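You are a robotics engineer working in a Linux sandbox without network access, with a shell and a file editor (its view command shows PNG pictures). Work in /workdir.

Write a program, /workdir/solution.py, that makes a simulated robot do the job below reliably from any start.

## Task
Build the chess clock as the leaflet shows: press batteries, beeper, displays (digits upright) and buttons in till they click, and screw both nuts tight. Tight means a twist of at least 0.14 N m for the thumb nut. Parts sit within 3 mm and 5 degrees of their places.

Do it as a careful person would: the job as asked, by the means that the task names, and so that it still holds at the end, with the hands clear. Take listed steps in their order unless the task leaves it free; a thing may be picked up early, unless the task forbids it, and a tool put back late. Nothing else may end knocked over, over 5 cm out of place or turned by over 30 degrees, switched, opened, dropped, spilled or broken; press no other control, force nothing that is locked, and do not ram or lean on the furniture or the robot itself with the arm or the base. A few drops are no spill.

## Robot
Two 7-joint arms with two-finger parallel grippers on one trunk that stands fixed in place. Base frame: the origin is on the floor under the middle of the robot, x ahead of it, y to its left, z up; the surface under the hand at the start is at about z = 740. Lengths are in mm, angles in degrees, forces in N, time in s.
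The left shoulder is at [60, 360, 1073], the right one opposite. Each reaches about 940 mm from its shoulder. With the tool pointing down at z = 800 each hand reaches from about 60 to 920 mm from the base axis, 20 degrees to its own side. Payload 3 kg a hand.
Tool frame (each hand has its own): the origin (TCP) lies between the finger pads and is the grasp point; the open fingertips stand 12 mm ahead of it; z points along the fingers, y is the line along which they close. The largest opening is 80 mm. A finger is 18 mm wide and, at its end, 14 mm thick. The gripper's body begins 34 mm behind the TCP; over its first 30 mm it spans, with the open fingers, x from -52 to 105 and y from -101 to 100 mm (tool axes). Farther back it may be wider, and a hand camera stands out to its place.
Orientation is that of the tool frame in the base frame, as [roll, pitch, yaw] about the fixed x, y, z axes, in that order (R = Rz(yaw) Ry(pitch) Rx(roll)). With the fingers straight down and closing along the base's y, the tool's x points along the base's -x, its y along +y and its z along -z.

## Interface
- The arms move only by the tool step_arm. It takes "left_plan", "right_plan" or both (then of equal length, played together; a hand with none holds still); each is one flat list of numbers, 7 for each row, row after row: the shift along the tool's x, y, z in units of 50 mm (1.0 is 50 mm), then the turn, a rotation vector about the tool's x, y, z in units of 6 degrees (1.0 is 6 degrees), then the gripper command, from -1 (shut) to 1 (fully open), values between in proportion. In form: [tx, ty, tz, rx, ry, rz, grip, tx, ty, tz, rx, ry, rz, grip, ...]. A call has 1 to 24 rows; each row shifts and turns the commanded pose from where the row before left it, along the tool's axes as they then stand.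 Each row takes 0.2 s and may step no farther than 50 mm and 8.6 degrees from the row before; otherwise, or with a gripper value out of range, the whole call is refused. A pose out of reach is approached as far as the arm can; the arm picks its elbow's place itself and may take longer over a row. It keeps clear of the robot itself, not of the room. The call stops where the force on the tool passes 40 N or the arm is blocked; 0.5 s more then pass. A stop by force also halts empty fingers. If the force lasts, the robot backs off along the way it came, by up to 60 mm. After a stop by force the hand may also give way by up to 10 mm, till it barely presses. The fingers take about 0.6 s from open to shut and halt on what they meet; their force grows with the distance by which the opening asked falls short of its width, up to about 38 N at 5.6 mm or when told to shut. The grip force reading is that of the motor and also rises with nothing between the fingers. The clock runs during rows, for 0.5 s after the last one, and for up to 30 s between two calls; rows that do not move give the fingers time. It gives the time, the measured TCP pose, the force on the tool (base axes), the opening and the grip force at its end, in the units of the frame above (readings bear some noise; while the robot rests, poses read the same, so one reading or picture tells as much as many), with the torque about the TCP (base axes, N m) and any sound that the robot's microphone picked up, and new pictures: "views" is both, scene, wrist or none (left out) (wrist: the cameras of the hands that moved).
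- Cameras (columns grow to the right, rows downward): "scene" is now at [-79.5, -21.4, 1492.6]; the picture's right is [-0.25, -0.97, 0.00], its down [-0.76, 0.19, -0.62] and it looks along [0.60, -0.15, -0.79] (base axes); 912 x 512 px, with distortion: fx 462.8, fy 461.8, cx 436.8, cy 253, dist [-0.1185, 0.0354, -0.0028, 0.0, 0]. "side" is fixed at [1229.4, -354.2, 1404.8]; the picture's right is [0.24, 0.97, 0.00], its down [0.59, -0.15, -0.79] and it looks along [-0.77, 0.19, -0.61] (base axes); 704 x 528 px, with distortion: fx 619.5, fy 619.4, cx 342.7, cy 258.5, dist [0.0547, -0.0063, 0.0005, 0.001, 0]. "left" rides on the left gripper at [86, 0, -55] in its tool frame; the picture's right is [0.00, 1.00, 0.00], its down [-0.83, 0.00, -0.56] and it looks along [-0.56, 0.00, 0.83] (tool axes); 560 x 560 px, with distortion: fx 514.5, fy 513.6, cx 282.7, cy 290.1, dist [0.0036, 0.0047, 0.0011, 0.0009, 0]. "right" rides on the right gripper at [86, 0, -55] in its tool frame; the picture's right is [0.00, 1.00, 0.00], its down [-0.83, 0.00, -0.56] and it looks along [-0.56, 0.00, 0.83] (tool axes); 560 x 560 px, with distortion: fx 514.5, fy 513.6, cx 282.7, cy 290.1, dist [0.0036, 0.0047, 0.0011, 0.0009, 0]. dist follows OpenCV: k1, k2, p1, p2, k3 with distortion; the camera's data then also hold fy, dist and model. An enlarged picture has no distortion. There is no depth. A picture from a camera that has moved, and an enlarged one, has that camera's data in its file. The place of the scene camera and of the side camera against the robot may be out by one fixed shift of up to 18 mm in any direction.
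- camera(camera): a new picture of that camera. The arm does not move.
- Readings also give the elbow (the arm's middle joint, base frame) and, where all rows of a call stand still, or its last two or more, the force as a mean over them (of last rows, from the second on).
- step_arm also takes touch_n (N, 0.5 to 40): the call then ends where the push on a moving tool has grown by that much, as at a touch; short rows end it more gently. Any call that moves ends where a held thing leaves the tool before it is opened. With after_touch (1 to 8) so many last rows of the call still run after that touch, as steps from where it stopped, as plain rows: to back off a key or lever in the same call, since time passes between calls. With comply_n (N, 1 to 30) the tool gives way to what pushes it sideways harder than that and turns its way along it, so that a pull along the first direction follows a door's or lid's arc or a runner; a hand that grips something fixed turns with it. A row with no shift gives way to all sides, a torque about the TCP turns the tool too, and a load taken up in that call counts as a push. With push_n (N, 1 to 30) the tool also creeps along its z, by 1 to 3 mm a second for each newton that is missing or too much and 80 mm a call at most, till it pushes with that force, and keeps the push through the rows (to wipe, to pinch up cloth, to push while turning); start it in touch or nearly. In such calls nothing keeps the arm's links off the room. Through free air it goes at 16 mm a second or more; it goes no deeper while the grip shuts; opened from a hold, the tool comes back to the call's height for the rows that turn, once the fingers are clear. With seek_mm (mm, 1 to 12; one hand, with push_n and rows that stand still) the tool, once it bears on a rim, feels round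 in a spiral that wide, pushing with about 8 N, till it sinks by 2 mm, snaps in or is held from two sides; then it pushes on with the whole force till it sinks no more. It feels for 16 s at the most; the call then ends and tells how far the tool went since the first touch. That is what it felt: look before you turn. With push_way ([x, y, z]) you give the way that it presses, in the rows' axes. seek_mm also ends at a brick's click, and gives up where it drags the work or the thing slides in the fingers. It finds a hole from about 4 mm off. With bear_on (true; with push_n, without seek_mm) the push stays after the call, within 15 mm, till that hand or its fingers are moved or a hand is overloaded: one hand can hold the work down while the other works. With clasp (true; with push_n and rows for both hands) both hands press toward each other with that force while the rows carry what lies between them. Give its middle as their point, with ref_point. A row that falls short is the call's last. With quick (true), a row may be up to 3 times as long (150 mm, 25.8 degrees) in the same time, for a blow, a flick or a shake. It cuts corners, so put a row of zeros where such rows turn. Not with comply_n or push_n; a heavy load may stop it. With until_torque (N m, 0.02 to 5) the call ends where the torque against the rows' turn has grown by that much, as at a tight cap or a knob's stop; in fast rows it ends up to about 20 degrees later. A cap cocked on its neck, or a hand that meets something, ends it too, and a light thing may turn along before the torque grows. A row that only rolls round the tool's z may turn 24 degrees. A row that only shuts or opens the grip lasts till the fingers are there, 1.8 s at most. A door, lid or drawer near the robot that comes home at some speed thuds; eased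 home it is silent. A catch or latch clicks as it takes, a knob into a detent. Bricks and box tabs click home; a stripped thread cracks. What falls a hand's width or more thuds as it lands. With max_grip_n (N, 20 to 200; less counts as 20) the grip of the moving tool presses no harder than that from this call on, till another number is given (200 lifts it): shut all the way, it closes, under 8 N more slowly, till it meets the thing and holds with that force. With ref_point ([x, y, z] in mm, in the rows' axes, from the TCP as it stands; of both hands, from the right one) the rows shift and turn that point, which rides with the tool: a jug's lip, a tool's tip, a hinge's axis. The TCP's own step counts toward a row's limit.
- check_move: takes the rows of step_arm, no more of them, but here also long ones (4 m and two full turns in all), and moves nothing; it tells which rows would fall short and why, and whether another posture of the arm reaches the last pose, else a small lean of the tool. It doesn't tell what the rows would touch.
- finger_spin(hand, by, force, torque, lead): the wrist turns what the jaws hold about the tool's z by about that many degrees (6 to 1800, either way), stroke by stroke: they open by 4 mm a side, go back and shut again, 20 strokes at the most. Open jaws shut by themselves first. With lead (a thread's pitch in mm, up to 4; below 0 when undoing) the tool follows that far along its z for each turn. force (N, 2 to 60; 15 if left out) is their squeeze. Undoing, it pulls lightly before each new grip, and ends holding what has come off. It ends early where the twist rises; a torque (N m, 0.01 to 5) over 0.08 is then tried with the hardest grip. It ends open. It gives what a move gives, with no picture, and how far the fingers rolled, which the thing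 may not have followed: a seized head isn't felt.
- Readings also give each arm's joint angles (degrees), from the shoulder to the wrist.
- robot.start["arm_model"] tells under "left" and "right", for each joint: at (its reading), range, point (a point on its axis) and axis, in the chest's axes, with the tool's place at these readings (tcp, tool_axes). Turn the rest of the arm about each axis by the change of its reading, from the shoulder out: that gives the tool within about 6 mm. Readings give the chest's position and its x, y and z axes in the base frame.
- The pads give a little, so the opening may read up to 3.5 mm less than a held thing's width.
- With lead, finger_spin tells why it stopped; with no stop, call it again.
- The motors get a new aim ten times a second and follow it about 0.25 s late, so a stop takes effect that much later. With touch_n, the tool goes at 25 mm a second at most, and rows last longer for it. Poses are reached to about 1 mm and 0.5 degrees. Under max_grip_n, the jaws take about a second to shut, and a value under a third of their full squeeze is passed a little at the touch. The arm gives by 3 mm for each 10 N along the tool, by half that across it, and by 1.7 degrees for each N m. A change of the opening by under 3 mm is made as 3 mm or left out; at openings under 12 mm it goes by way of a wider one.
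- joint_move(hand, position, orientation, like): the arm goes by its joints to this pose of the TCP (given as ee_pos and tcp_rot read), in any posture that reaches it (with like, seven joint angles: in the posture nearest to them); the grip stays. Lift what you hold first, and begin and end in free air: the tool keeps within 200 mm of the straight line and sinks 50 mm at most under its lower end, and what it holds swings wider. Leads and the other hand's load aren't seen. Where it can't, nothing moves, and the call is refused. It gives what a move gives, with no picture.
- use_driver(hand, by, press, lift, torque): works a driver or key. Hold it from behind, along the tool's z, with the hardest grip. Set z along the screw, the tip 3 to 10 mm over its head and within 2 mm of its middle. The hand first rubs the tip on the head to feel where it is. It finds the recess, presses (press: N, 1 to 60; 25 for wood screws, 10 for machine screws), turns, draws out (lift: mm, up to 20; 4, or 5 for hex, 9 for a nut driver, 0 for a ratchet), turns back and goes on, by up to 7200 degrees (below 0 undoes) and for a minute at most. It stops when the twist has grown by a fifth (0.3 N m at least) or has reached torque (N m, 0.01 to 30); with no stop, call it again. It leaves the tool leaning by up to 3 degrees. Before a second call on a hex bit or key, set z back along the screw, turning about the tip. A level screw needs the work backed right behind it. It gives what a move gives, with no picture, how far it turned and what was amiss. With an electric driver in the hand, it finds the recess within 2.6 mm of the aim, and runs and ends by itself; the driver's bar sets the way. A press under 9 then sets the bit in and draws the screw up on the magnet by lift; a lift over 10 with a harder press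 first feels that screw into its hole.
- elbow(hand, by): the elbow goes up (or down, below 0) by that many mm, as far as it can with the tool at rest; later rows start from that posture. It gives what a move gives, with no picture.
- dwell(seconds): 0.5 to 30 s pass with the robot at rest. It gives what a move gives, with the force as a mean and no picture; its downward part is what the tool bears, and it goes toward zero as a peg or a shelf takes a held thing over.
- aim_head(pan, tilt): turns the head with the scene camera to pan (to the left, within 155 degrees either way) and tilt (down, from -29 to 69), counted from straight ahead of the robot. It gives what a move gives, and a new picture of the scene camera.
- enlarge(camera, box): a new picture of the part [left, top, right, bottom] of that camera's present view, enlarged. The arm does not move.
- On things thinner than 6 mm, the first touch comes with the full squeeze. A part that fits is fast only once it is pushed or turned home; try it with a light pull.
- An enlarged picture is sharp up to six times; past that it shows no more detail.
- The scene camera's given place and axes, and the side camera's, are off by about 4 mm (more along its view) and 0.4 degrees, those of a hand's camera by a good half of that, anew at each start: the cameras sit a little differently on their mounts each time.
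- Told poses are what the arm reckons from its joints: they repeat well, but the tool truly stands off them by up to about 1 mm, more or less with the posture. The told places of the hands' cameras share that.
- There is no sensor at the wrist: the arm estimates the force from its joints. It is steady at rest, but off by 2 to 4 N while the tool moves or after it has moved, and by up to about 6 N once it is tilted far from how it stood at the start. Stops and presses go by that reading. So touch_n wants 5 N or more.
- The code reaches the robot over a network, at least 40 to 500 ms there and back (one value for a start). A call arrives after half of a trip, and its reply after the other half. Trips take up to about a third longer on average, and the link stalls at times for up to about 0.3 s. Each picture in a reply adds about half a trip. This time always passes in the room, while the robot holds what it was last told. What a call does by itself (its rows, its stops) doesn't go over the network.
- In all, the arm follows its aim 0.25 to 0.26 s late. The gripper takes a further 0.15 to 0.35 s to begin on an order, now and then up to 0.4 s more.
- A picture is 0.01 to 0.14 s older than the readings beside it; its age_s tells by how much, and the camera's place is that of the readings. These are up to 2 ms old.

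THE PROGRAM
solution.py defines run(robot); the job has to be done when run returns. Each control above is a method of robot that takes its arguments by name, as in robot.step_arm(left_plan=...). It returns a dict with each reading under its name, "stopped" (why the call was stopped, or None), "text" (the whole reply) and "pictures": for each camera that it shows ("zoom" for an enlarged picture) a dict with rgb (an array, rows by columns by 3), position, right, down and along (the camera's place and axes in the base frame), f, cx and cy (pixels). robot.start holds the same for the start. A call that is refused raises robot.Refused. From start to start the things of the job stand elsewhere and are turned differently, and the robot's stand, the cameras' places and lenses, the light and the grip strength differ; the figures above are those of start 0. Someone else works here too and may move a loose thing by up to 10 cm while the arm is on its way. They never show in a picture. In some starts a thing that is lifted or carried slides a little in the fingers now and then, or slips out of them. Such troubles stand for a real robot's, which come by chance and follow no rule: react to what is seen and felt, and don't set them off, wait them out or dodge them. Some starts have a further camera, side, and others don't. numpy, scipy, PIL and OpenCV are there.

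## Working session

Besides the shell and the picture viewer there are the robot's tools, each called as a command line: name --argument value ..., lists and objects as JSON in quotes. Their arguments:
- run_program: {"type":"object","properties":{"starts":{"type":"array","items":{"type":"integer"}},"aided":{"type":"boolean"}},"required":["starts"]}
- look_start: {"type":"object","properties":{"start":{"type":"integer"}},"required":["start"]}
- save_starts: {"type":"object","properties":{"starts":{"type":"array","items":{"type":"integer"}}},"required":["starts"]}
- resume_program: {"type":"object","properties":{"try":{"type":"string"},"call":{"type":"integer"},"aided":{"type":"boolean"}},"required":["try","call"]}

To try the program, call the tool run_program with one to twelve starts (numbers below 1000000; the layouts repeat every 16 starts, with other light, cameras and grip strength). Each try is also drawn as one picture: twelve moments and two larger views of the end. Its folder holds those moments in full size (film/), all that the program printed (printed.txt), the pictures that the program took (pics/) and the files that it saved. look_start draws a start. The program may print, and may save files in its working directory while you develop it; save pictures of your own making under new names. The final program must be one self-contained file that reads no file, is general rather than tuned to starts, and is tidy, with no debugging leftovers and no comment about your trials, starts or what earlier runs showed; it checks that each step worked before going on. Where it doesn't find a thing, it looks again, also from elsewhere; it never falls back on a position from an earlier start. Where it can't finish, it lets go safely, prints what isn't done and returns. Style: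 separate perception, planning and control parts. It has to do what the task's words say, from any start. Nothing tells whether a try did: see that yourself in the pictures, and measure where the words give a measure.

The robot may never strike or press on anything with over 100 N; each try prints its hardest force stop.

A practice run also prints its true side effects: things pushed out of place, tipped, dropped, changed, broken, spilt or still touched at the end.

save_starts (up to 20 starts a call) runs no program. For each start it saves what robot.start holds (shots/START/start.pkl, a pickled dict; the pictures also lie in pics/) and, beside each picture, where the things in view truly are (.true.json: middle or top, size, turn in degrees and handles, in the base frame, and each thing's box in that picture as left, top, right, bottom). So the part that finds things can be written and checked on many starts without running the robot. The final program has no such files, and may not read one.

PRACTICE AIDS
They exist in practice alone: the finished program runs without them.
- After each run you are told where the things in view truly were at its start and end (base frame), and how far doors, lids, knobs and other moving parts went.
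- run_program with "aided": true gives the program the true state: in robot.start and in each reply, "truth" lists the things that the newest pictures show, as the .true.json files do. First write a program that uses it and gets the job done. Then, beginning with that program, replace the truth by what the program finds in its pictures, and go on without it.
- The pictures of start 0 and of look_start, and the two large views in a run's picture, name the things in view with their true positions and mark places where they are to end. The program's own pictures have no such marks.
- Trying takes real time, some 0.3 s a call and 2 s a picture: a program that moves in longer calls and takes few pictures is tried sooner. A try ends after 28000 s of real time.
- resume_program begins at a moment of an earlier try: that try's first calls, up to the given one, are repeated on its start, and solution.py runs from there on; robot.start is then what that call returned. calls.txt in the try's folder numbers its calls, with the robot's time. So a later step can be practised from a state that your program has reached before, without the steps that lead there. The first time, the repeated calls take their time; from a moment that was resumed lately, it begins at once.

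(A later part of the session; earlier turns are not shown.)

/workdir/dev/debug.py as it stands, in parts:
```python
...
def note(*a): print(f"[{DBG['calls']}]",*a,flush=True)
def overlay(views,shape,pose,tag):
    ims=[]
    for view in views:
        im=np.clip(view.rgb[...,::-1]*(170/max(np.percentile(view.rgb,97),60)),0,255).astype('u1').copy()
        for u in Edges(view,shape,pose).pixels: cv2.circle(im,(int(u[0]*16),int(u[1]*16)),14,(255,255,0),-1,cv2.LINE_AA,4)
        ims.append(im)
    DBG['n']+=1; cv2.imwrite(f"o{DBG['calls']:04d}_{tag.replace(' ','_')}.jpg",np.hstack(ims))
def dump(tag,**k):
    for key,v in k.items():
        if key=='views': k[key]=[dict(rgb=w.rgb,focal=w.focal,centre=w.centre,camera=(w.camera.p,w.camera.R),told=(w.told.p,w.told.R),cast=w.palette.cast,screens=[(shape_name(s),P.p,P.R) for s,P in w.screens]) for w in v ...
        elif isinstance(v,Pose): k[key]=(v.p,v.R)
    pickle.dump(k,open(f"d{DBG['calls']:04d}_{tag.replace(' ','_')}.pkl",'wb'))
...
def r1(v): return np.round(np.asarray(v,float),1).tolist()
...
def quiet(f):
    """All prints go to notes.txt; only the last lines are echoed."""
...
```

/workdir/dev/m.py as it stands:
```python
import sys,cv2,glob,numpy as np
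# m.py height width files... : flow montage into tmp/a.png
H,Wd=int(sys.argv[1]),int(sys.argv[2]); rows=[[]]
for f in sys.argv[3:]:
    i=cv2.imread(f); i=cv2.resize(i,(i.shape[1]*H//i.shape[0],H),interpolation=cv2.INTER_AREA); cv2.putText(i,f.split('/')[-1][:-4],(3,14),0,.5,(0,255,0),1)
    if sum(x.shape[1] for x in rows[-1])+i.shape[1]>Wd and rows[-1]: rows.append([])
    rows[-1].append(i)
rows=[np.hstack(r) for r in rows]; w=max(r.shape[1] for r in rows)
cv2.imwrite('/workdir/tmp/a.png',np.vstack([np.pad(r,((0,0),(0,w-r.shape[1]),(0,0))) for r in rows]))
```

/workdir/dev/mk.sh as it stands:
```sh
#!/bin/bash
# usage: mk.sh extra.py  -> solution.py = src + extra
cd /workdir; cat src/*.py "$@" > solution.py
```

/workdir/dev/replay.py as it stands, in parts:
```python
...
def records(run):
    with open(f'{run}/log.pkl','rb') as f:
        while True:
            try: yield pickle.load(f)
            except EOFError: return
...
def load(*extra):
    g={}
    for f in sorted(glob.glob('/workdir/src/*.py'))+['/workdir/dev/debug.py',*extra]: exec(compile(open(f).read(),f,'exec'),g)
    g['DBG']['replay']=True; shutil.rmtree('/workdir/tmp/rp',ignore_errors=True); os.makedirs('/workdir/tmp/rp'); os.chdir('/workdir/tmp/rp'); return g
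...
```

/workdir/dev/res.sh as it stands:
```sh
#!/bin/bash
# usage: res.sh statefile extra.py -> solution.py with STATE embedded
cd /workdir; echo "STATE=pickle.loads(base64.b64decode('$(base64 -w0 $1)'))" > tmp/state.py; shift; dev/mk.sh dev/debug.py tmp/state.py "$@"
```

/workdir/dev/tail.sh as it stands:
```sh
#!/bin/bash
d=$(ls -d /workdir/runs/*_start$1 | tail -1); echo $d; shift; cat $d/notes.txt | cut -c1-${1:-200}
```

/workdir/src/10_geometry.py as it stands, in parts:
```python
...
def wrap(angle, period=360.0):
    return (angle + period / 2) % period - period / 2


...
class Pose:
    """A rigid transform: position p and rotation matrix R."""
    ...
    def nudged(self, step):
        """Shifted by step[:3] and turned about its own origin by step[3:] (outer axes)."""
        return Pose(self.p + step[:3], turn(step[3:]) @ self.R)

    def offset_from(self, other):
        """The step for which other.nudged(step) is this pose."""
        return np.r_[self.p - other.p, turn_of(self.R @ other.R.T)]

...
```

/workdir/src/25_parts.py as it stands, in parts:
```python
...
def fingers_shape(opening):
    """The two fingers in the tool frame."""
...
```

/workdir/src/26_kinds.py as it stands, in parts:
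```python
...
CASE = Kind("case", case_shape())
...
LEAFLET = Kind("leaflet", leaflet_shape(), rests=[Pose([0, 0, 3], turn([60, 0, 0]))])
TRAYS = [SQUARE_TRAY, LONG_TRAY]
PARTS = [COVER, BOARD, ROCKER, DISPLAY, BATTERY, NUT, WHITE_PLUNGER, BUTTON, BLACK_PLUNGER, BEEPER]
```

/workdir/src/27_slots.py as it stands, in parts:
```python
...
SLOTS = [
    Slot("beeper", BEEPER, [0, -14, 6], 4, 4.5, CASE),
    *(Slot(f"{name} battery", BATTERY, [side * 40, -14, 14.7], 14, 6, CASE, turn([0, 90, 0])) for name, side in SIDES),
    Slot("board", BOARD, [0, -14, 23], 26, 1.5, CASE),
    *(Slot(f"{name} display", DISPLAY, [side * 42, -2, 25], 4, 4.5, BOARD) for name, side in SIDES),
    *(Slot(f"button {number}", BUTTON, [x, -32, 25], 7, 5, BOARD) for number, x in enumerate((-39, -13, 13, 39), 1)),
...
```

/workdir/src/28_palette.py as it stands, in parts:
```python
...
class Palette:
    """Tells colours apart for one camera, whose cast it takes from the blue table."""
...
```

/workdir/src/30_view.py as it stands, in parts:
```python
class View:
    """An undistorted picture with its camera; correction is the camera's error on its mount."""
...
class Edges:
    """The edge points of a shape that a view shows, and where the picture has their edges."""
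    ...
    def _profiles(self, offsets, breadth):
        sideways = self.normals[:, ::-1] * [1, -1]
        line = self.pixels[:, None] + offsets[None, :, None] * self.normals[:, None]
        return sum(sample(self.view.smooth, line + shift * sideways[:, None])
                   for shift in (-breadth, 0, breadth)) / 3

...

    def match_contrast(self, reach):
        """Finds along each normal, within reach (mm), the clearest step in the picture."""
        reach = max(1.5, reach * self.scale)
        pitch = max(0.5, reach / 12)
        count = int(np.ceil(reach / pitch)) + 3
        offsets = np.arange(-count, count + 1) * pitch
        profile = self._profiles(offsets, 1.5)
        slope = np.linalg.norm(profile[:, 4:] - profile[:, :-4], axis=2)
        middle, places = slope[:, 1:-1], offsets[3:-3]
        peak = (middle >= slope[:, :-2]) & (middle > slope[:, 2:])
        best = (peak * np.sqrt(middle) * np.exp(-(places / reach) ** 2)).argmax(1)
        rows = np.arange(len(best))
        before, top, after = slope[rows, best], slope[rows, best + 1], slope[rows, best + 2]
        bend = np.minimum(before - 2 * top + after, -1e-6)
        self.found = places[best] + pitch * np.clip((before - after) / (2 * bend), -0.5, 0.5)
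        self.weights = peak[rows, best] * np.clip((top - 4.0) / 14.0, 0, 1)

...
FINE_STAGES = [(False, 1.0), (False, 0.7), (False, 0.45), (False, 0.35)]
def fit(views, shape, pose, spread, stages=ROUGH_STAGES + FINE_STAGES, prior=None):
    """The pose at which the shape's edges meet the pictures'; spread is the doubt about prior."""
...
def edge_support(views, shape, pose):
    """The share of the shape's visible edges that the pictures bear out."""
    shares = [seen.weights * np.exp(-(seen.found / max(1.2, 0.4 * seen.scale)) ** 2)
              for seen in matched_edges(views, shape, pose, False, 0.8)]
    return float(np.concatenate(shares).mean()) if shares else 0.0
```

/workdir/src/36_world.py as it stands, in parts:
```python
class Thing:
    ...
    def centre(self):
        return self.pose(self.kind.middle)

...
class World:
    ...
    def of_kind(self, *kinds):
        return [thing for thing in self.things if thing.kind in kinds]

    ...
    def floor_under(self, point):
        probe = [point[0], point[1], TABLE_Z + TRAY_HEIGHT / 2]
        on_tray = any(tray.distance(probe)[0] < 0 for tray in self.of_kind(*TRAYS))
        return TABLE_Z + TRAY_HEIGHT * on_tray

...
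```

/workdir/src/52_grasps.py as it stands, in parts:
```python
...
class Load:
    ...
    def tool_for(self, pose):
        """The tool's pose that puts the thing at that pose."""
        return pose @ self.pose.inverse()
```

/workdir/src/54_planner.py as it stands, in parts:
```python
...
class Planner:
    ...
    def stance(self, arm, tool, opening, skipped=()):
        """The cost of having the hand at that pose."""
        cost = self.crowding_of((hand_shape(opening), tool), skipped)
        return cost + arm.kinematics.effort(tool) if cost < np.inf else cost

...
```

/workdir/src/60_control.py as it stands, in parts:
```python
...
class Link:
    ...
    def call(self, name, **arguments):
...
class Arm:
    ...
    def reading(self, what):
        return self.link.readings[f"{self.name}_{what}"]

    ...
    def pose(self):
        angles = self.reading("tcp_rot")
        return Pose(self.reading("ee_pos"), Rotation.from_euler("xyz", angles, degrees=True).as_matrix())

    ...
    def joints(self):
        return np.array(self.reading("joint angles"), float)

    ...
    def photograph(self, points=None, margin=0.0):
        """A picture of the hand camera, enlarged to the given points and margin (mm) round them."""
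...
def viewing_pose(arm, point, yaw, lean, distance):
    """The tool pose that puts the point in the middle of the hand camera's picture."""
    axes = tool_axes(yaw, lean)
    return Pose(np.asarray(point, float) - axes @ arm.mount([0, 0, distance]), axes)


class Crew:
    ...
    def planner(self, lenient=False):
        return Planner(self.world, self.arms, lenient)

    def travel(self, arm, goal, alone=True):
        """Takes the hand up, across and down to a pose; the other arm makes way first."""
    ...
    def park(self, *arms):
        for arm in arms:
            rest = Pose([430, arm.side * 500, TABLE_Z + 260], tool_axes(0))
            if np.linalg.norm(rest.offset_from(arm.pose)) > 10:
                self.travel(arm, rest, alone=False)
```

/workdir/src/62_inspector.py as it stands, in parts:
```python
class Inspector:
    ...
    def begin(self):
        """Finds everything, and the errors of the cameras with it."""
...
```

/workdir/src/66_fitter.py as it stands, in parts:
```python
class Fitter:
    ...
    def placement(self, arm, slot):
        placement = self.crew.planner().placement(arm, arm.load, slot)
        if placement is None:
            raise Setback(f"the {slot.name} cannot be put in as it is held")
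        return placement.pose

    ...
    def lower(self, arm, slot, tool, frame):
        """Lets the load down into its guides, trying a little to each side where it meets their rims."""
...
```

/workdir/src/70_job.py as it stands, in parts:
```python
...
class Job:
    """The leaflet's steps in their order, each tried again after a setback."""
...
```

```bash
cd /workdir; cat > dev/exp5.py <<'E'
def run(robot):
    job=Job(robot); W=job.world
    arm=next(a for a in job.crew.arms if a.load); slot=next(s for s in SLOTS if s not in W.seated); load=arm.load
    place=job.crew.planner().placement(arm,load,slot).pose; frame=W.clock.pose; tool=load.tool_for(frame@place)
    st=lambda t:note(' ',t,r1(frame.R.T@(arm.pose.p-tool.p)),'yaw',round(arm.pose.yaw),'F',r1(arm.force),'T',arm.reading('wrist_torque'),'w',arm.width,'j7',arm.joints[6],'t',arm.link.readings['time_s'])
    job.fitter.lower(arm,slot,tool,frame); st('lowered'); arm.load=None
    for i in range(5):
        r=arm.link.call('finger_spin',hand=arm.name,by=720,force=15,torque=.2,lead=1.0); arm.aim=arm.pose; st('spin')
        P=frame@place; v=arm.photograph(P(slot.kind.shape.corners),12); overlay([v],slot.kind.shape,P,'spin')
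        if r['stopped']: break
run=quiet(run)
E
dev/res.sh runs/021_start4/s0879_above_left_nut.pkl dev/exp5.py; python - <<'E'
import sys; sys.path.insert(0,'/workdir/dev'); from replay import *
last=None
for n,name,k,r in records('/workdir/runs/021_start4'):
    if isinstance(r,dict) and 'truth' in r:
        t=[(x['centre'],x['tilt']) for x in r['truth'] if x['name']=='battery' and x['centre'][2]<756]
        if [x[1] for x in t]!=last and len(t)==2 and n<200: print(n,t); last=[x[1] for x in t]
E
```

```text
0 [([499.0, 58.0, 747.0], 0), ([760.0, 169.0, 747.0], 0)]
101 [([499.0, 58.0, 747.0], 0), ([759.0, 169.0, 747.0], 1)]
```

resume_program --try "021_start4" --call 879 --aided true

```text
start 4: the program ran to its end; ended at 1739 s after 1 calls; force stops 0; side effects: none; picture: runs/022_start4/film.png
truly, at the start (base frame, mm): clock case middle [610.0, -30.0, 764.0], turned -90.0 degrees; circuit board middle [599.0, 169.0, 763.0], turned -168.0 degrees; rocker bar middle [572.0, -230.0, 760.0], turned -90.0 degrees; clock cover middle [790.0, -337.0, 754.0], turned -30.0 degrees; white plunger middle [481.0, -50.0, 758.0], turned 117.0 degrees; black plunger middle [426.0, -258.0, 758.0], turned -174.0 degrees; battery middle [499.0, 58.0, 747.0], turned -48.0 degrees; battery middle [760.0, 169.0, 747.0], turned 135.0 degrees; beeper middle [516.0, -90.0, 747.0], turned 152.0 degrees; clock display middle [433.0, 202.0, 747.0], turned 110.0 degrees; clock display middle [698.0, 4.0, 747.0], turned 77.0 degrees; push button middle [760.0, -60.0, 746.0], turned -87.0 degrees; push button middle [541.0, -288.0, 754.0], turned -166.0 degrees; push button middle [548.0, -136.0, 746.0], turned -2.0 degrees; push button middle [690.0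, -477.0, 746.0], turned -175.0 degrees; thumb nut middle [449.0, -437.0, 747.0], turned 173.0 degrees
truly, at the end (base frame, mm): clock case middle [613.0, -26.0, 764.0], turned -90.0 degrees; circuit board middle [598.0, -26.0, 770.0], turned -90.0 degrees; rocker bar middle [572.0, -230.0, 760.0], turned -90.0 degrees; clock cover middle [605.0, -32.0, 790.0], turned -89.0 degrees; white plunger middle [444.0, -7.0, 751.0], turned 40.0 degrees; black plunger middle [426.0, -258.0, 758.0], turned -174.0 degrees; battery middle [599.0, -66.0, 755.0], turned -90.0 degrees; battery middle [599.0, 14.0, 755.0], turned 90.0 degrees; beeper middle [599.0, -26.0, 755.0], turned 90.0 degrees; clock display middle [610.0, -68.0, 773.0], turned -90.0 degrees; clock display middle [610.0, 16.0, 773.0], turned -90.0 degrees; push button middle [707.0, -13.0, 746.0], turned -180.0 degrees; push button middle [580.0, -13.0, 778.0], turned 29.0 degrees; push button middle [576.0, -87.0, 772.0], turned -33.0 degrees; push button middle [580.0, 13.0, 777.0], turned 167.0 degrees; thumb nut middle [449.0, -437.0, 747.0], turned 173.0 degrees
  File "solution.py", line 1765, in move
    raise Setback(f"the {self.name} arm fell short of its aim")
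<run_path>.Setback: the left arm fell short of its aim
```

```bash
cd /workdir; dev/tail.sh 4 300; python dev/m.py 400 1600 runs/022_start4/o*.jpg
```

```text
/workdir/runs/022_start4
[879]  frame [0.0, 0.0, 0.0, 0.0, 0.0, 0.0]
Traceback (most recent call last):
  File "solution.py", line 2298, in g
    try: f(robot)
         ~^^^^^^^
  File "solution.py", line 2326, in run
    job.fitter.lower(arm,slot,tool,frame); st('lowered'); arm.load=None
    ~~~~~~~~~~~~~~~~^^^^^^^^^^^^^^^^^^^^^
  File "solution.py", line 2237, in <lambda>
    old=getattr(cls,name); setattr(cls,name,lambda self,*a,**k:f(old,self,*a,**k))
                                                               ~^^^^^^^^^^^^^^^^^
  File "solution.py", line 2304, in _
    DBG['ref']=(tool,frame); save_state(DBG['job'],'above '+slot.name); note(' frame',r1(frame.offset_from(self.world.clock.pose))); old(self,arm,slot,tool,frame)
                                                                                                                                     ~~~^^^^^^^^^^^^^^^^^^^^^^^^^^
  File "solution.py", line 2124, in lower
    arm.glide(tool.lifted(slot.entry + 2.5), -Z_AXIS)
    ~~~~~~~~~^^^^^^^^^^^^^^^^^^^^^^^^^^^^^^^^^^^^^^^^
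  File "solution.py", line 1769, in glide
    self.move(pose.shifted(-12 * way), shift=15)
    ~~~~~~~~~^^^^^^^^^^^^^^^^^^^^^^^^^^^^^^^^^^^
  File "solution.py", line 1765, in move
    raise Setback(f"the {self.name} arm fell short of its aim")
<run_path>.Setback: the left arm fell short of its aim[ WARN:0@0.010] global loadsave.cpp:275 findDecoder imread_('runs/022_start4/o*.jpg'): can't open/read file: check file path/integrity
Traceback (most recent call last):
  File "/workdir/dev/m.py", line 5, in <module>
    i=cv2.imread(f); i=cv2.resize(i,(i.shape[1]*H//i.shape[0],H),interpolation=cv2.INTER_AREA); cv2.putText(i,f.split('/')[-1][:-4],(3,14),0,.5,(0,255,0),1)
                                     ^^^^^^^
AttributeError: 'NoneType' object has no attribute 'shape'
```

```bash
cd /workdir; python - <<'E'
s=open('src/30_view.py').read()
s=s.replace('''    def match_contrast(self, reach):
        """Finds along each normal, within reach (mm), the clearest step in the picture."""
        reach = max(1.5, reach * self.scale)
        pitch = max(0.5, reach / 12)
        count = int(np.ceil(reach / pitch)) + 3
''','''    def evidence(self, reach, pitch):
        """For each point and each offset along its normal (pixels), how clear a step lies there."""
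        count = int(np.ceil(reach / pitch)) + 2
        profile = self._profiles(np.arange(-count, count + 1) * pitch, 1.5)
        slope = np.linalg.norm(profile[:, 2:] - profile[:, :-2], axis=2)
        peak = (slope[:, 1:-1] >= slope[:, :-2]) & (slope[:, 1:-1] > slope[:, 2:])
        excess = np.maximum(slope[:, 1:-1] - 2 * np.median(slope), 0)
        return peak * excess / (excess + 8)

    def match_contrast(self, reach):
        """Finds along each normal, within reach (mm), the clearest step in the picture."""
        reach = max(1.5, reach * self.scale)
        pitch = max(0.5, reach / 12)
        count = int(np.ceil(reach / pitch)) + 3
''')
s+='''def vote(views, shape, pose, spread):
    """The pose, within about that spread, at which most of the shape's edges fall on the pictures'."""
    spread, pitch, half = np.asarray(spread, float), 0.15, 40
    edges = [seen for seen in (Edges(view, shape, pose) for view in views) if len(seen)]
    if not edges:
        return pose
    table = np.vstack([seen.evidence(half * pitch * seen.scale - 1e-6, pitch * seen.scale) for seen in edges])
    slopes = np.vstack([seen.slopes(pose) / seen.scale for seen in edges])
    every = len(table) // 400 + 1
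    table, slopes = table[::every], slopes[::every]
    random, rows = np.random.default_rng(0), np.arange(len(table))
    best, scatter = np.zeros((1, 6)), np.diag(spread ** 2)
    for blur in (0.7, 0.5, 0.35, 0.25, 0.2):
        blurred = np.max([np.roll(table, step, 1) * np.exp(-0.5 * (step * pitch / blur) ** 2) for step in range(-9, 10)], 0)
        steps = best[random.integers(len(best), size=3000)] + random.multivariate_normal(np.zeros(6), scatter, 3000)
        steps = np.vstack([best, np.zeros(6), steps])
        columns = np.round(steps @ slopes.T / pitch).astype(int).clip(-half, half) + half
        scores = blurred[rows, columns].mean(1) - 0.004 * ((steps / spread) ** 2).sum(1)
        best = steps[np.argsort(-scores)[:40]]
        scatter = np.linalg.inv(slopes.T @ slopes / len(slopes) / (0.3 * blur) ** 2 + np.diag(4 / spread ** 2))
    return pose.nudged(best[0])


def refine(views, shape, pose, spread):
    """The fit that begins where the vote falls."""
    return fit(views, shape, vote(views, shape, pose, spread), spread, FINE_STAGES[2:], pose)


'''
open('src/30_view.py','w').write(s)
E
cat > dev/dumps.py <<'E'
import sys,glob,pickle,time; sys.path.insert(0,'/workdir/dev'); from replay import load
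g=load(); globals().update(g); import os; os.chdir('/workdir')
K={k.name:k for k in [CASE,LEAFLET,*TRAYS,*PARTS]}
def mkview(d):
    v=View.__new__(View); v.rgb=d['rgb']; v.focal,v.centre=d['focal'],d['centre']; v.size=np.array(v.rgb.shape[1::-1]); v.camera=Pose(*d['camera']); v.told=Pose(*d['told'])
    v.smooth=cv2.GaussianBlur(v.rgb.astype(np.float32),(0,0),0.8); v.palette=Palette.__new__(Palette); v.palette.cast=d['cast']
    v.screens=[(K[n].shape if isinstance(n,str) else fingers_shape(int(n)),Pose(p,R)) for n,p,R in d['screens'] if n!='clock']; return v
def rd(f):
    d=pickle.load(open(f,'rb')); d['views']=[mkview(v) for v in d['views']]
    for k in('pose','before'):
        if k in d: d[k]=Pose(*d[k])
    d['K']=K.get(d['kind']); d['f']=f; return d
def dumps(pat): return (rd(f) for f in sorted(glob.glob('/workdir/runs/'+pat)))
def draw(items,name='/workdir/tmp/a.png',H=400,W=1600):
    ims=[]
    for view,shape,pose,tag in items:
        im=np.clip(view.rgb[...,::-1]*(190/max(np.percentile(view.rgb,97),40)),0,255).astype('u1').copy()
        for u in Edges(view,shape,pose).pixels: cv2.circle(im,(int(u[0]*16),int(u[1]*16)),16,(255,255,0),-1,cv2.LINE_AA,4)
        im=cv2.resize(im,(H,H),interpolation=cv2.INTER_AREA); cv2.putText(im,tag,(3,14),0,.5,(0,255,0),1); ims.append(im)
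    n=W//H; ims+=[ims[0]*0]*(-len(ims)%n); cv2.imwrite(name,np.vstack([np.hstack(ims[i:i+n]) for i in range(0,len(ims),n)]))
E
cat > tmp/t21.py <<'E'
import sys; sys.path.insert(0,'/workdir/dev'); from dumps import *
for d in dumps('021_start4/d*_h.pkl'):
    if d['kind']=='button': continue
    S=d['K'].shape; t=time.time(); P=refine(d['views'],S,d['before'],[2.5,.5,2.5,.4,4,.4]); t=time.time()-t
    print(d['f'][-11:-6],d['kind'],r1(d['pose'].offset_from(d['before'])),'%.2f'%edge_support(d['views'],S,d['pose']),r1(P.offset_from(d['before'])),'%.2f'%edge_support(d['views'],S,P),'%.2fs'%t)
for d in dumps('021_start4/d*_m.pkl'):
    if d['kind'] in('clock','case','button'): continue
    k=d['K'];S=k.shape; P=refine(d['views'],S,d['pose'],[2,2,2,1+k.sway/2,1+k.sway/2,2])
    print(d['f'][-11:-6],d['kind'],r1(d['pose'](k.middle)),'%.1f %.2f'%(d['pose'].tilt,edge_support(d['views'],S,d['pose'])),r1(P(k.middle)),'%.1f %.2f'%(P.tilt,edge_support(d['views'],S,P)))
E
python tmp/t21.py
```

```text
d0073 beeper [-0.6, -0.1, -0.2, -0.0, 0.1, 0.0] 0.70 [-0.7, -0.1, -0.3, -0.0, -0.2, -0.0] 0.70 0.03s
d0076 beeper [-0.0, -0.1, 0.1, -0.0, 0.1, 0.0] 0.73 [-0.5, -0.1, 0.4, -0.0, 0.1, 0.0] 0.73 0.02s
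d0105 battery [0.0, 0.5, -0.0, 0.0, 0.2, 0.1] 0.81 [0.1, 0.5, -0.1, 0.0, 0.2, 0.0] 0.81 0.02s
d0108 battery [-0.0, 0.1, 0.1, -0.0, 0.1, -0.1] 0.75 [0.5, -0.0, 0.6, 0.0, 1.8, 0.1] 0.73 0.03s
d0155 battery [0.5, -0.1, -0.0, -0.0, 0.2, -0.0] 0.76 [1.3, -0.1, -1.1, 0.0, -0.4, -0.0] 0.81 0.02s
d0158 battery [0.2, 0.0, -0.1, 0.0, 0.1, 0.0] 0.72 [1.6, -0.0, -1.0, -0.0, 0.3, -0.0] 0.81 0.03s
d0185 board [0.4, 0.0, 0.1, -0.2, -0.7, 0.2] 0.24 [1.0, 0.5, 0.3, 0.1, 0.1, 0.2] 0.51 0.08s
d0188 board [0.4, 0.3, 0.3, 0.2, 0.7, -0.0] 0.50 [0.6, 0.5, 0.3, -0.0, 1.1, -0.1] 0.52 0.06s
d0214 display [-0.0, 0.4, -0.3, 0.1, -0.1, 0.0] 0.50 [1.2, 0.5, -2.0, 0.3, 2.6, -0.4] 0.71 0.03s
d0217 display [-0.0, 0.0, -0.1, 0.0, -0.2, -0.0] 0.52 [0.5, -0.0, -1.1, 0.3, 2.0, -0.7] 0.70 0.03s
d0249 display [-0.2, -0.1, 0.2, -0.0, 0.1, -0.2] 0.60 [-2.5, -0.3, 2.1, -0.2, -7.0, 0.2] 0.87 0.03s
d0252 display [-0.1, 0.0, 0.1, -0.0, -0.1, -0.1] 0.58 [-2.3, -0.1, 1.9, -0.2, -7.0, 0.4] 0.87 0.03s
d0748 rocker bar [-0.1, -0.2, -0.0, -0.0, 0.2, -0.1] 0.63 [2.9, -0.1, -1.9, -0.0, 1.7, 0.2] 0.90 0.01s
d0751 rocker bar [-0.0, -0.1, -0.0, 0.0, 0.0, 0.0] 0.65 [3.0, 0.1, -1.9, -0.0, 1.6, 0.3] 0.93 0.01s
d0775 cover [0.1, -0.2, -0.1, -0.1, -0.1, 0.0] 0.52 [1.7, -0.2, -0.2, -0.0, -0.2, 0.1] 0.73 0.03s
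d0778 cover [0.1, 0.0, -0.0, -0.0, 0.0, -0.0] 0.58 [1.6, 0.0, -0.1, 0.1, -0.1, -0.0] 0.78 0.03s
d0806 cover [-0.0, 0.0, 0.1, 0.0, -0.2, -0.1] 0.14 [2.5, -0.0, 4.9, 0.1, 2.9, 0.1] 0.74 0.04s
d0836 cover [0.3, -0.2, -0.1, -0.1, 0.3, 0.0] 0.64 [0.7, -0.2, -0.5, -0.1, -0.1, -0.0] 0.74 0.03s
d0839 cover [0.4, 0.1, -0.3, -0.1, -0.2, -0.1] 0.74 [0.5, 0.1, -0.3, -0.1, -0.2, -0.0] 0.75 0.04s
d0875 nut [0.8, 0.4, 0.3, 0.1, -0.4, 0.0] 0.81 [0.7, 0.5, 0.4, 0.1, -0.7, 0.0] 0.82 0.02s
d0878 nut [0.0, 0.1, -0.0, 0.0, -0.2, 0.0] 0.82 [-0.1, 0.1, 0.0, 0.0, -0.4, 0.0] 0.83 0.02s
d0064 beeper [514.7, -90.1, 746.1] 1.8 0.68 [514.7, -90.1, 746.0] 1.9 0.68
d0096 battery [758.5, 169.4, 747.2] 90.0 0.56 [758.8, 169.1, 747.5] 92.2 0.60
d0146 battery [498.2, 57.8, 747.3] 90.0 0.64 [498.5, 57.4, 748.0] 92.2 0.65
d0176 board [598.2, 169.2, 763.6] 5.6 0.67 [598.2, 169.2, 763.6] 5.6 0.67
d0204 display [697.2, 5.5, 743.1] 4.0 0.69 [697.1, 5.2, 743.8] 2.8 0.68
d0239 display [431.9, 201.4, 747.1] 0.0 0.69 [431.9, 201.9, 745.2] 1.2 0.73
d0739 rocker bar [571.2, -229.8, 760.0] 0.0 0.77 [571.2, -229.8, 759.7] 0.4 0.77
d0766 cover [788.9, -337.0, 754.0] 0.0 0.81 [789.0, -337.0, 754.2] 0.3 0.84
d0827 cover [699.7, -241.1, 754.0] 0.0 0.83 [699.7, -241.1, 754.1] 0.1 0.84
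d0866 nut [464.9, -98.0, 745.6] 1.6 0.84 [464.8, -98.2, 745.3] 1.8 0.85
```

```bash
cd /workdir; cat > tmp/t22.py <<'E'
import sys; sys.path.insert(0,'/workdir/dev'); from dumps import *
it=[]
for n in('0252','0751','0158'):
    d=next(dumps(f'021_start4/d{n}_h.pkl')); S=d['K'].shape; P=refine(d['views'],S,d['before'],[2.5,.5,2.5,.4,4,.4])
    it+=[(d['views'][0],S,d['pose'],n+' firm'),(d['views'][0],S,P,'vote')]
draw([it[i] for i in(0,2,4,1,3,5)],H=560,W=1680)
E
python tmp/t22.py
```

```text
(no output)
```

View /workdir/tmp/a.png

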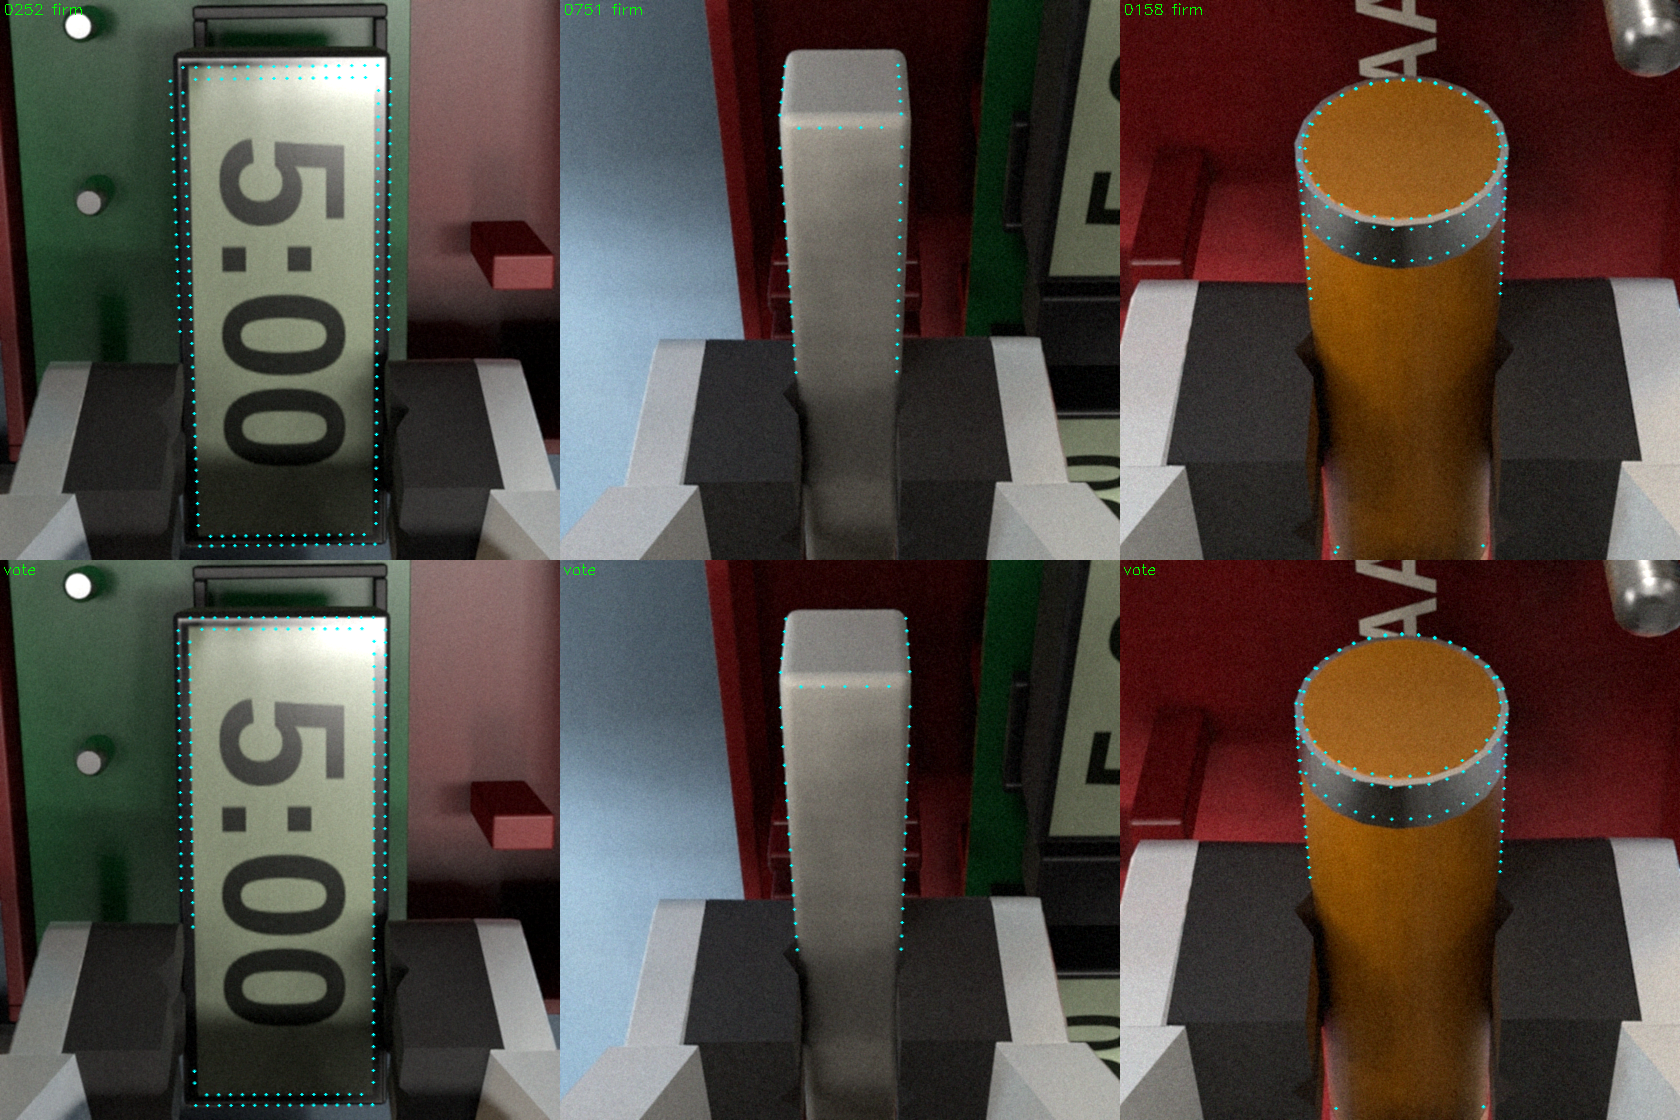

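```bash
cd /workdir; cat > dev/exp6.py <<'E'
def run(robot):
    job=Job(robot); job.inspector.begin(); W=job.world; crew=job.crew
    for kind in [CASE,*PARTS]:
        things=[W.clock] if kind is CASE else W.of_kind(kind)
        thing=min(things,key=lambda t:(W.floor_under(t.centre)>741,abs(t.centre[0]-560)+abs(t.centre[1])/3)); arm=crew.arms[int(thing.centre[1]<0)]; views=[]
        for yaw,lean in ((0,0),(90,0),(-90,0),(45,15),(-45,-20),(180,0),(0,30),(135,0)):
            pose=viewing_pose(arm,thing.centre,thing.pose.yaw//90*0+wrap(thing.pose.yaw,90)+yaw,lean,140 if kind.span<100 else 200)
            if crew.planner().stance(arm,pose,80)<12:
                try: crew.travel(arm,pose)
                except Setback as e: note(e); continue
                views.append(arm.photograph(thing.outline,5))
        note(kind.name,len(views)); dump('set',views=views,kind=kind.name,pose=thing.pose)
    crew.park(*crew.arms)
run=quiet(run)
E
dev/mk.sh dev/debug.py dev/exp6.py
```

```text
(no output)
```

run_program --starts '[20,22]' --aided true

```text
start 20: the program ran to its end; ended at 865 s after 386 calls; force stops 0; side effects: none; picture: runs/023_start20/film.png
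truly, at the start (base frame, mm): clock case middle [610.0, -30.0, 764.0], turned -90.0 degrees; circuit board middle [599.0, 169.0, 763.0], turned -168.0 degrees; rocker bar middle [572.0, -230.0, 760.0], turned -90.0 degrees; clock cover middle [790.0, -337.0, 754.0], turned -30.0 degrees; white plunger middle [481.0, -50.0, 758.0], turned 117.0 degrees; black plunger middle [426.0, -258.0, 758.0], turned -174.0 degrees; battery middle [499.0, 58.0, 747.0], turned -48.0 degrees; battery middle [760.0, 169.0, 747.0], turned 135.0 degrees; beeper middle [516.0, -91.0, 747.0], turned 152.0 degrees; clock display middle [433.0, 202.0, 747.0], turned 110.0 degrees; clock display middle [698.0, 4.0, 747.0], turned 77.0 degrees; push button middle [760.0, -61.0, 746.0], turned -87.0 degrees; push button middle [541.0, -288.0, 754.0], turned -166.0 degrees; push button middle [548.0, -136.0, 746.0], turned -2.0 degrees; push button middle [690.0, -477.0, 746.0], turned -175.0 degrees; thumb nut middle [449.0, -437.0, 747.0], turned 173.0 degrees
truly, at the end (base frame, mm): clock case middle [610.0, -30.0, 764.0], turned -90.0 degrees; circuit board middle [599.0, 169.0, 763.0], turned -168.0 degrees; rocker bar middle [572.0, -230.0, 760.0], turned -90.0 degrees; clock cover middle [790.0, -337.0, 754.0], turned -30.0 degrees; white plunger middle [481.0, -50.0, 758.0], turned 117.0 degrees; black plunger middle [426.0, -258.0, 758.0], turned -174.0 degrees; battery middle [499.0, 58.0, 747.0], turned -48.0 degrees; battery middle [760.0, 169.0, 747.0], turned 135.0 degrees; beeper middle [516.0, -91.0, 747.0], turned 152.0 degrees; clock display middle [433.0, 202.0, 747.0], turned 110.0 degrees; clock display middle [698.0, 4.0, 747.0], turned 77.0 degrees; push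 button middle [760.0, -61.0, 746.0], turned -87.0 degrees; push button middle [541.0, -288.0, 754.0], turned -166.0 degrees; push button middle [548.0, -136.0, 746.0], turned -2.0 degrees; push button middle [690.0, -477.0, 746.0], turned -175.0 degrees; thumb nut middle [449.0, -437.0, 747.0], turned 173.0 degrees
[334]  swing [56.7, -4.8, -42.9, 158.8, -8.5, 24.9, 20.7] [14.8, -3.4, 0.7, 158.8, 0.1, 24.7, 14.3]
[357] black plunger 7
[384] beeper 8

start 22: the program ran to its end; ended at 809 s after 366 calls; force stops 0; side effects: none; picture: runs/023_start22/film.png
truly, at the start (base frame, mm): clock case middle [518.0, -144.0, 764.0], turned -76.0 degrees; circuit board middle [703.0, -155.0, 747.0], turned 83.0 degrees; rocker bar middle [539.0, -336.0, 760.0], turned -89.0 degrees; clock cover middle [649.0, -347.0, 754.0], turned -89.0 degrees; white plunger middle [478.0, -449.0, 766.0], turned -143.0 degrees; black plunger middle [500.0, -619.0, 758.0], turned 124.0 degrees; battery middle [665.0, -16.0, 747.0], turned 89.0 degrees; battery middle [402.0, -111.0, 747.0], turned -24.0 degrees; beeper middle [475.0, 115.0, 755.0], turned -39.0 degrees; clock display middle [407.0, -36.0, 747.0], turned 72.0 degrees; clock display middle [650.0, 180.0, 755.0], turned 36.0 degrees; push button middle [740.0, -338.0, 746.0], turned 143.0 degrees; push button middle [625.0, -167.0, 746.0], turned 57.0 degrees; push button middle [415.0, -189.0, 746.0], turned 172.0 degrees; push button middle [639.0, -492.0, 746.0], turned 179.0 degrees; thumb nut middle [501.0, -350.0, 755.0], turned 68.0 degrees
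truly, at the end (base frame, mm): clock case middle [518.0, -144.0, 764.0], turned -76.0 degrees; circuit board middle [703.0, -155.0, 747.0], turned 83.0 degrees; rocker bar middle [539.0, -336.0, 760.0], turned -89.0 degrees; clock cover middle [649.0, -347.0, 754.0], turned -89.0 degrees; white plunger middle [478.0, -449.0, 766.0], turned -143.0 degrees; black plunger middle [500.0, -619.0, 758.0], turned 124.0 degrees; battery middle [665.0, -16.0, 747.0], turned 89.0 degrees; battery middle [402.0, -111.0, 747.0], turned -24.0 degrees; beeper middle [475.0, 115.0, 755.0], turned -39.0 degrees; clock display middle [407.0, -36.0, 747.0], turned 72.0 degrees; clock display middle [650.0, 180.0, 755.0], turned 36.0 degrees; push button middle [740.0, -338.0, 746.0], turned 143.0 degrees; push button middle [625.0, -167.0, 746.0], turned 57.0 degrees; push button middle [415.0, -189.0, 746.0], turned 172.0 degrees; push button middle [639.0, -492.0, 746.0], turned 179.0 degrees; thumb nut middle [501.0, -350.0, 755.0], turned 68.0 degrees
[332] black plunger 8
[349]  swing [-23.5, 10.2, 47.4, 154.6, -16.5, 0.0, -6.3] [32.3, 6.7, 4.3, 151.3, 47.8, 3.3, -55.9]
[363] beeper 8
```

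```bash
cd /workdir; cat > tmp/t23.py <<'E'
import sys; sys.path.insert(0,'/workdir/dev'); from dumps import *
it=[]
for d in dumps('023_start2[02]/d*_set.pkl'):
    if d['kind'] in ('case','cover','board'): continue
    v=d['views'][3 if d['f'].count('start20') else 4]
    im=np.clip(v.rgb[...,::-1]*(210/max(np.percentile(v.rgb,98),40)),0,255).astype('u1'); it.append(cv2.resize(im,(440,440),interpolation=cv2.INTER_AREA))
cv2.imwrite('tmp/a.png',np.vstack([np.hstack(it[i:i+4]) for i in range(0,16,4)]))
E
python tmp/t23.py
```

```text
Traceback (most recent call last):
  File "/workdir/tmp/t23.py", line 5, in <module>
    v=d['views'][3 if d['f'].count('start20') else 4]
      ~~~~~~~~~~^^^^^^^^^^^^^^^^^^^^^^^^^^^^^^^^^^^^^
IndexError: list index out of range
```

View /workdir/tmp/a.png

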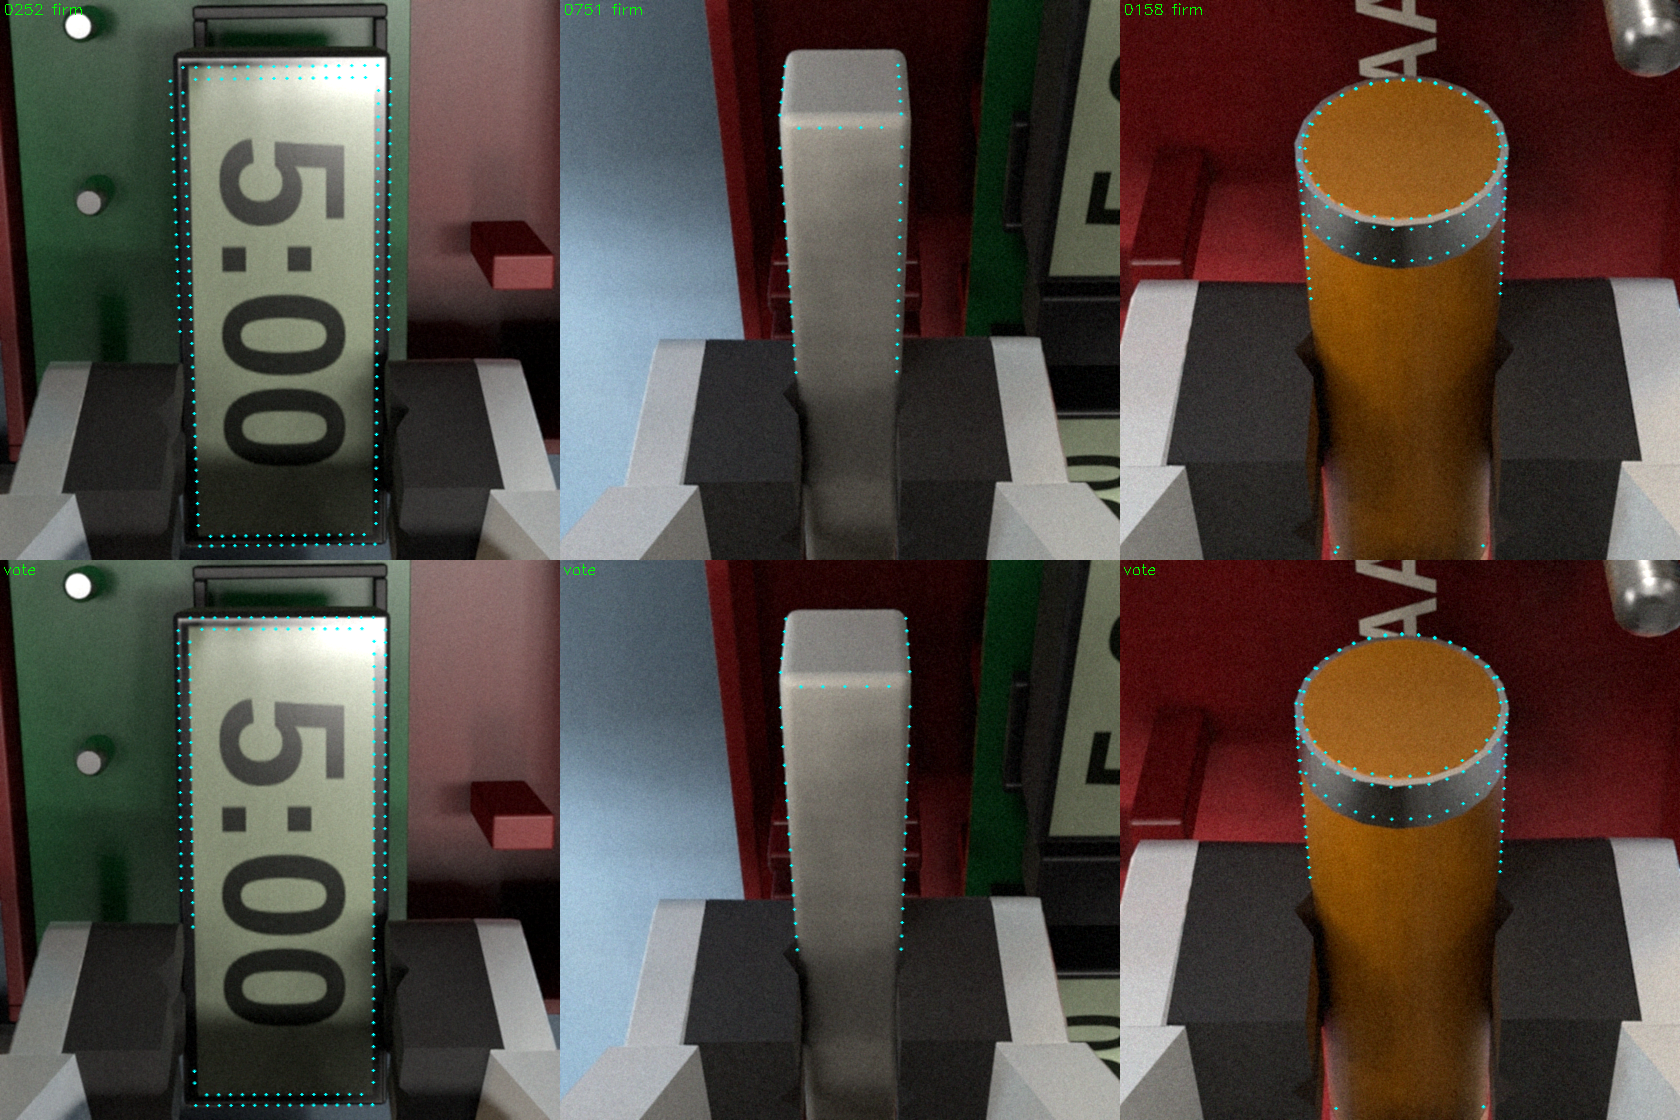

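```bash
cd /workdir; sed -i "s/v=d\['views'\]\[3 if d\['f'\].count('start20') else 4\]/v=min(d['views'],key=lambda v:abs(v.camera.R[2,2]+(0.8 if 'start20' in d['f'] else 0.6))+0.1*(v is d['views'][0]))/; s/440,440/400,400/" tmp/t23.py; python tmp/t23.py && echo ok
```

```text
ok
```

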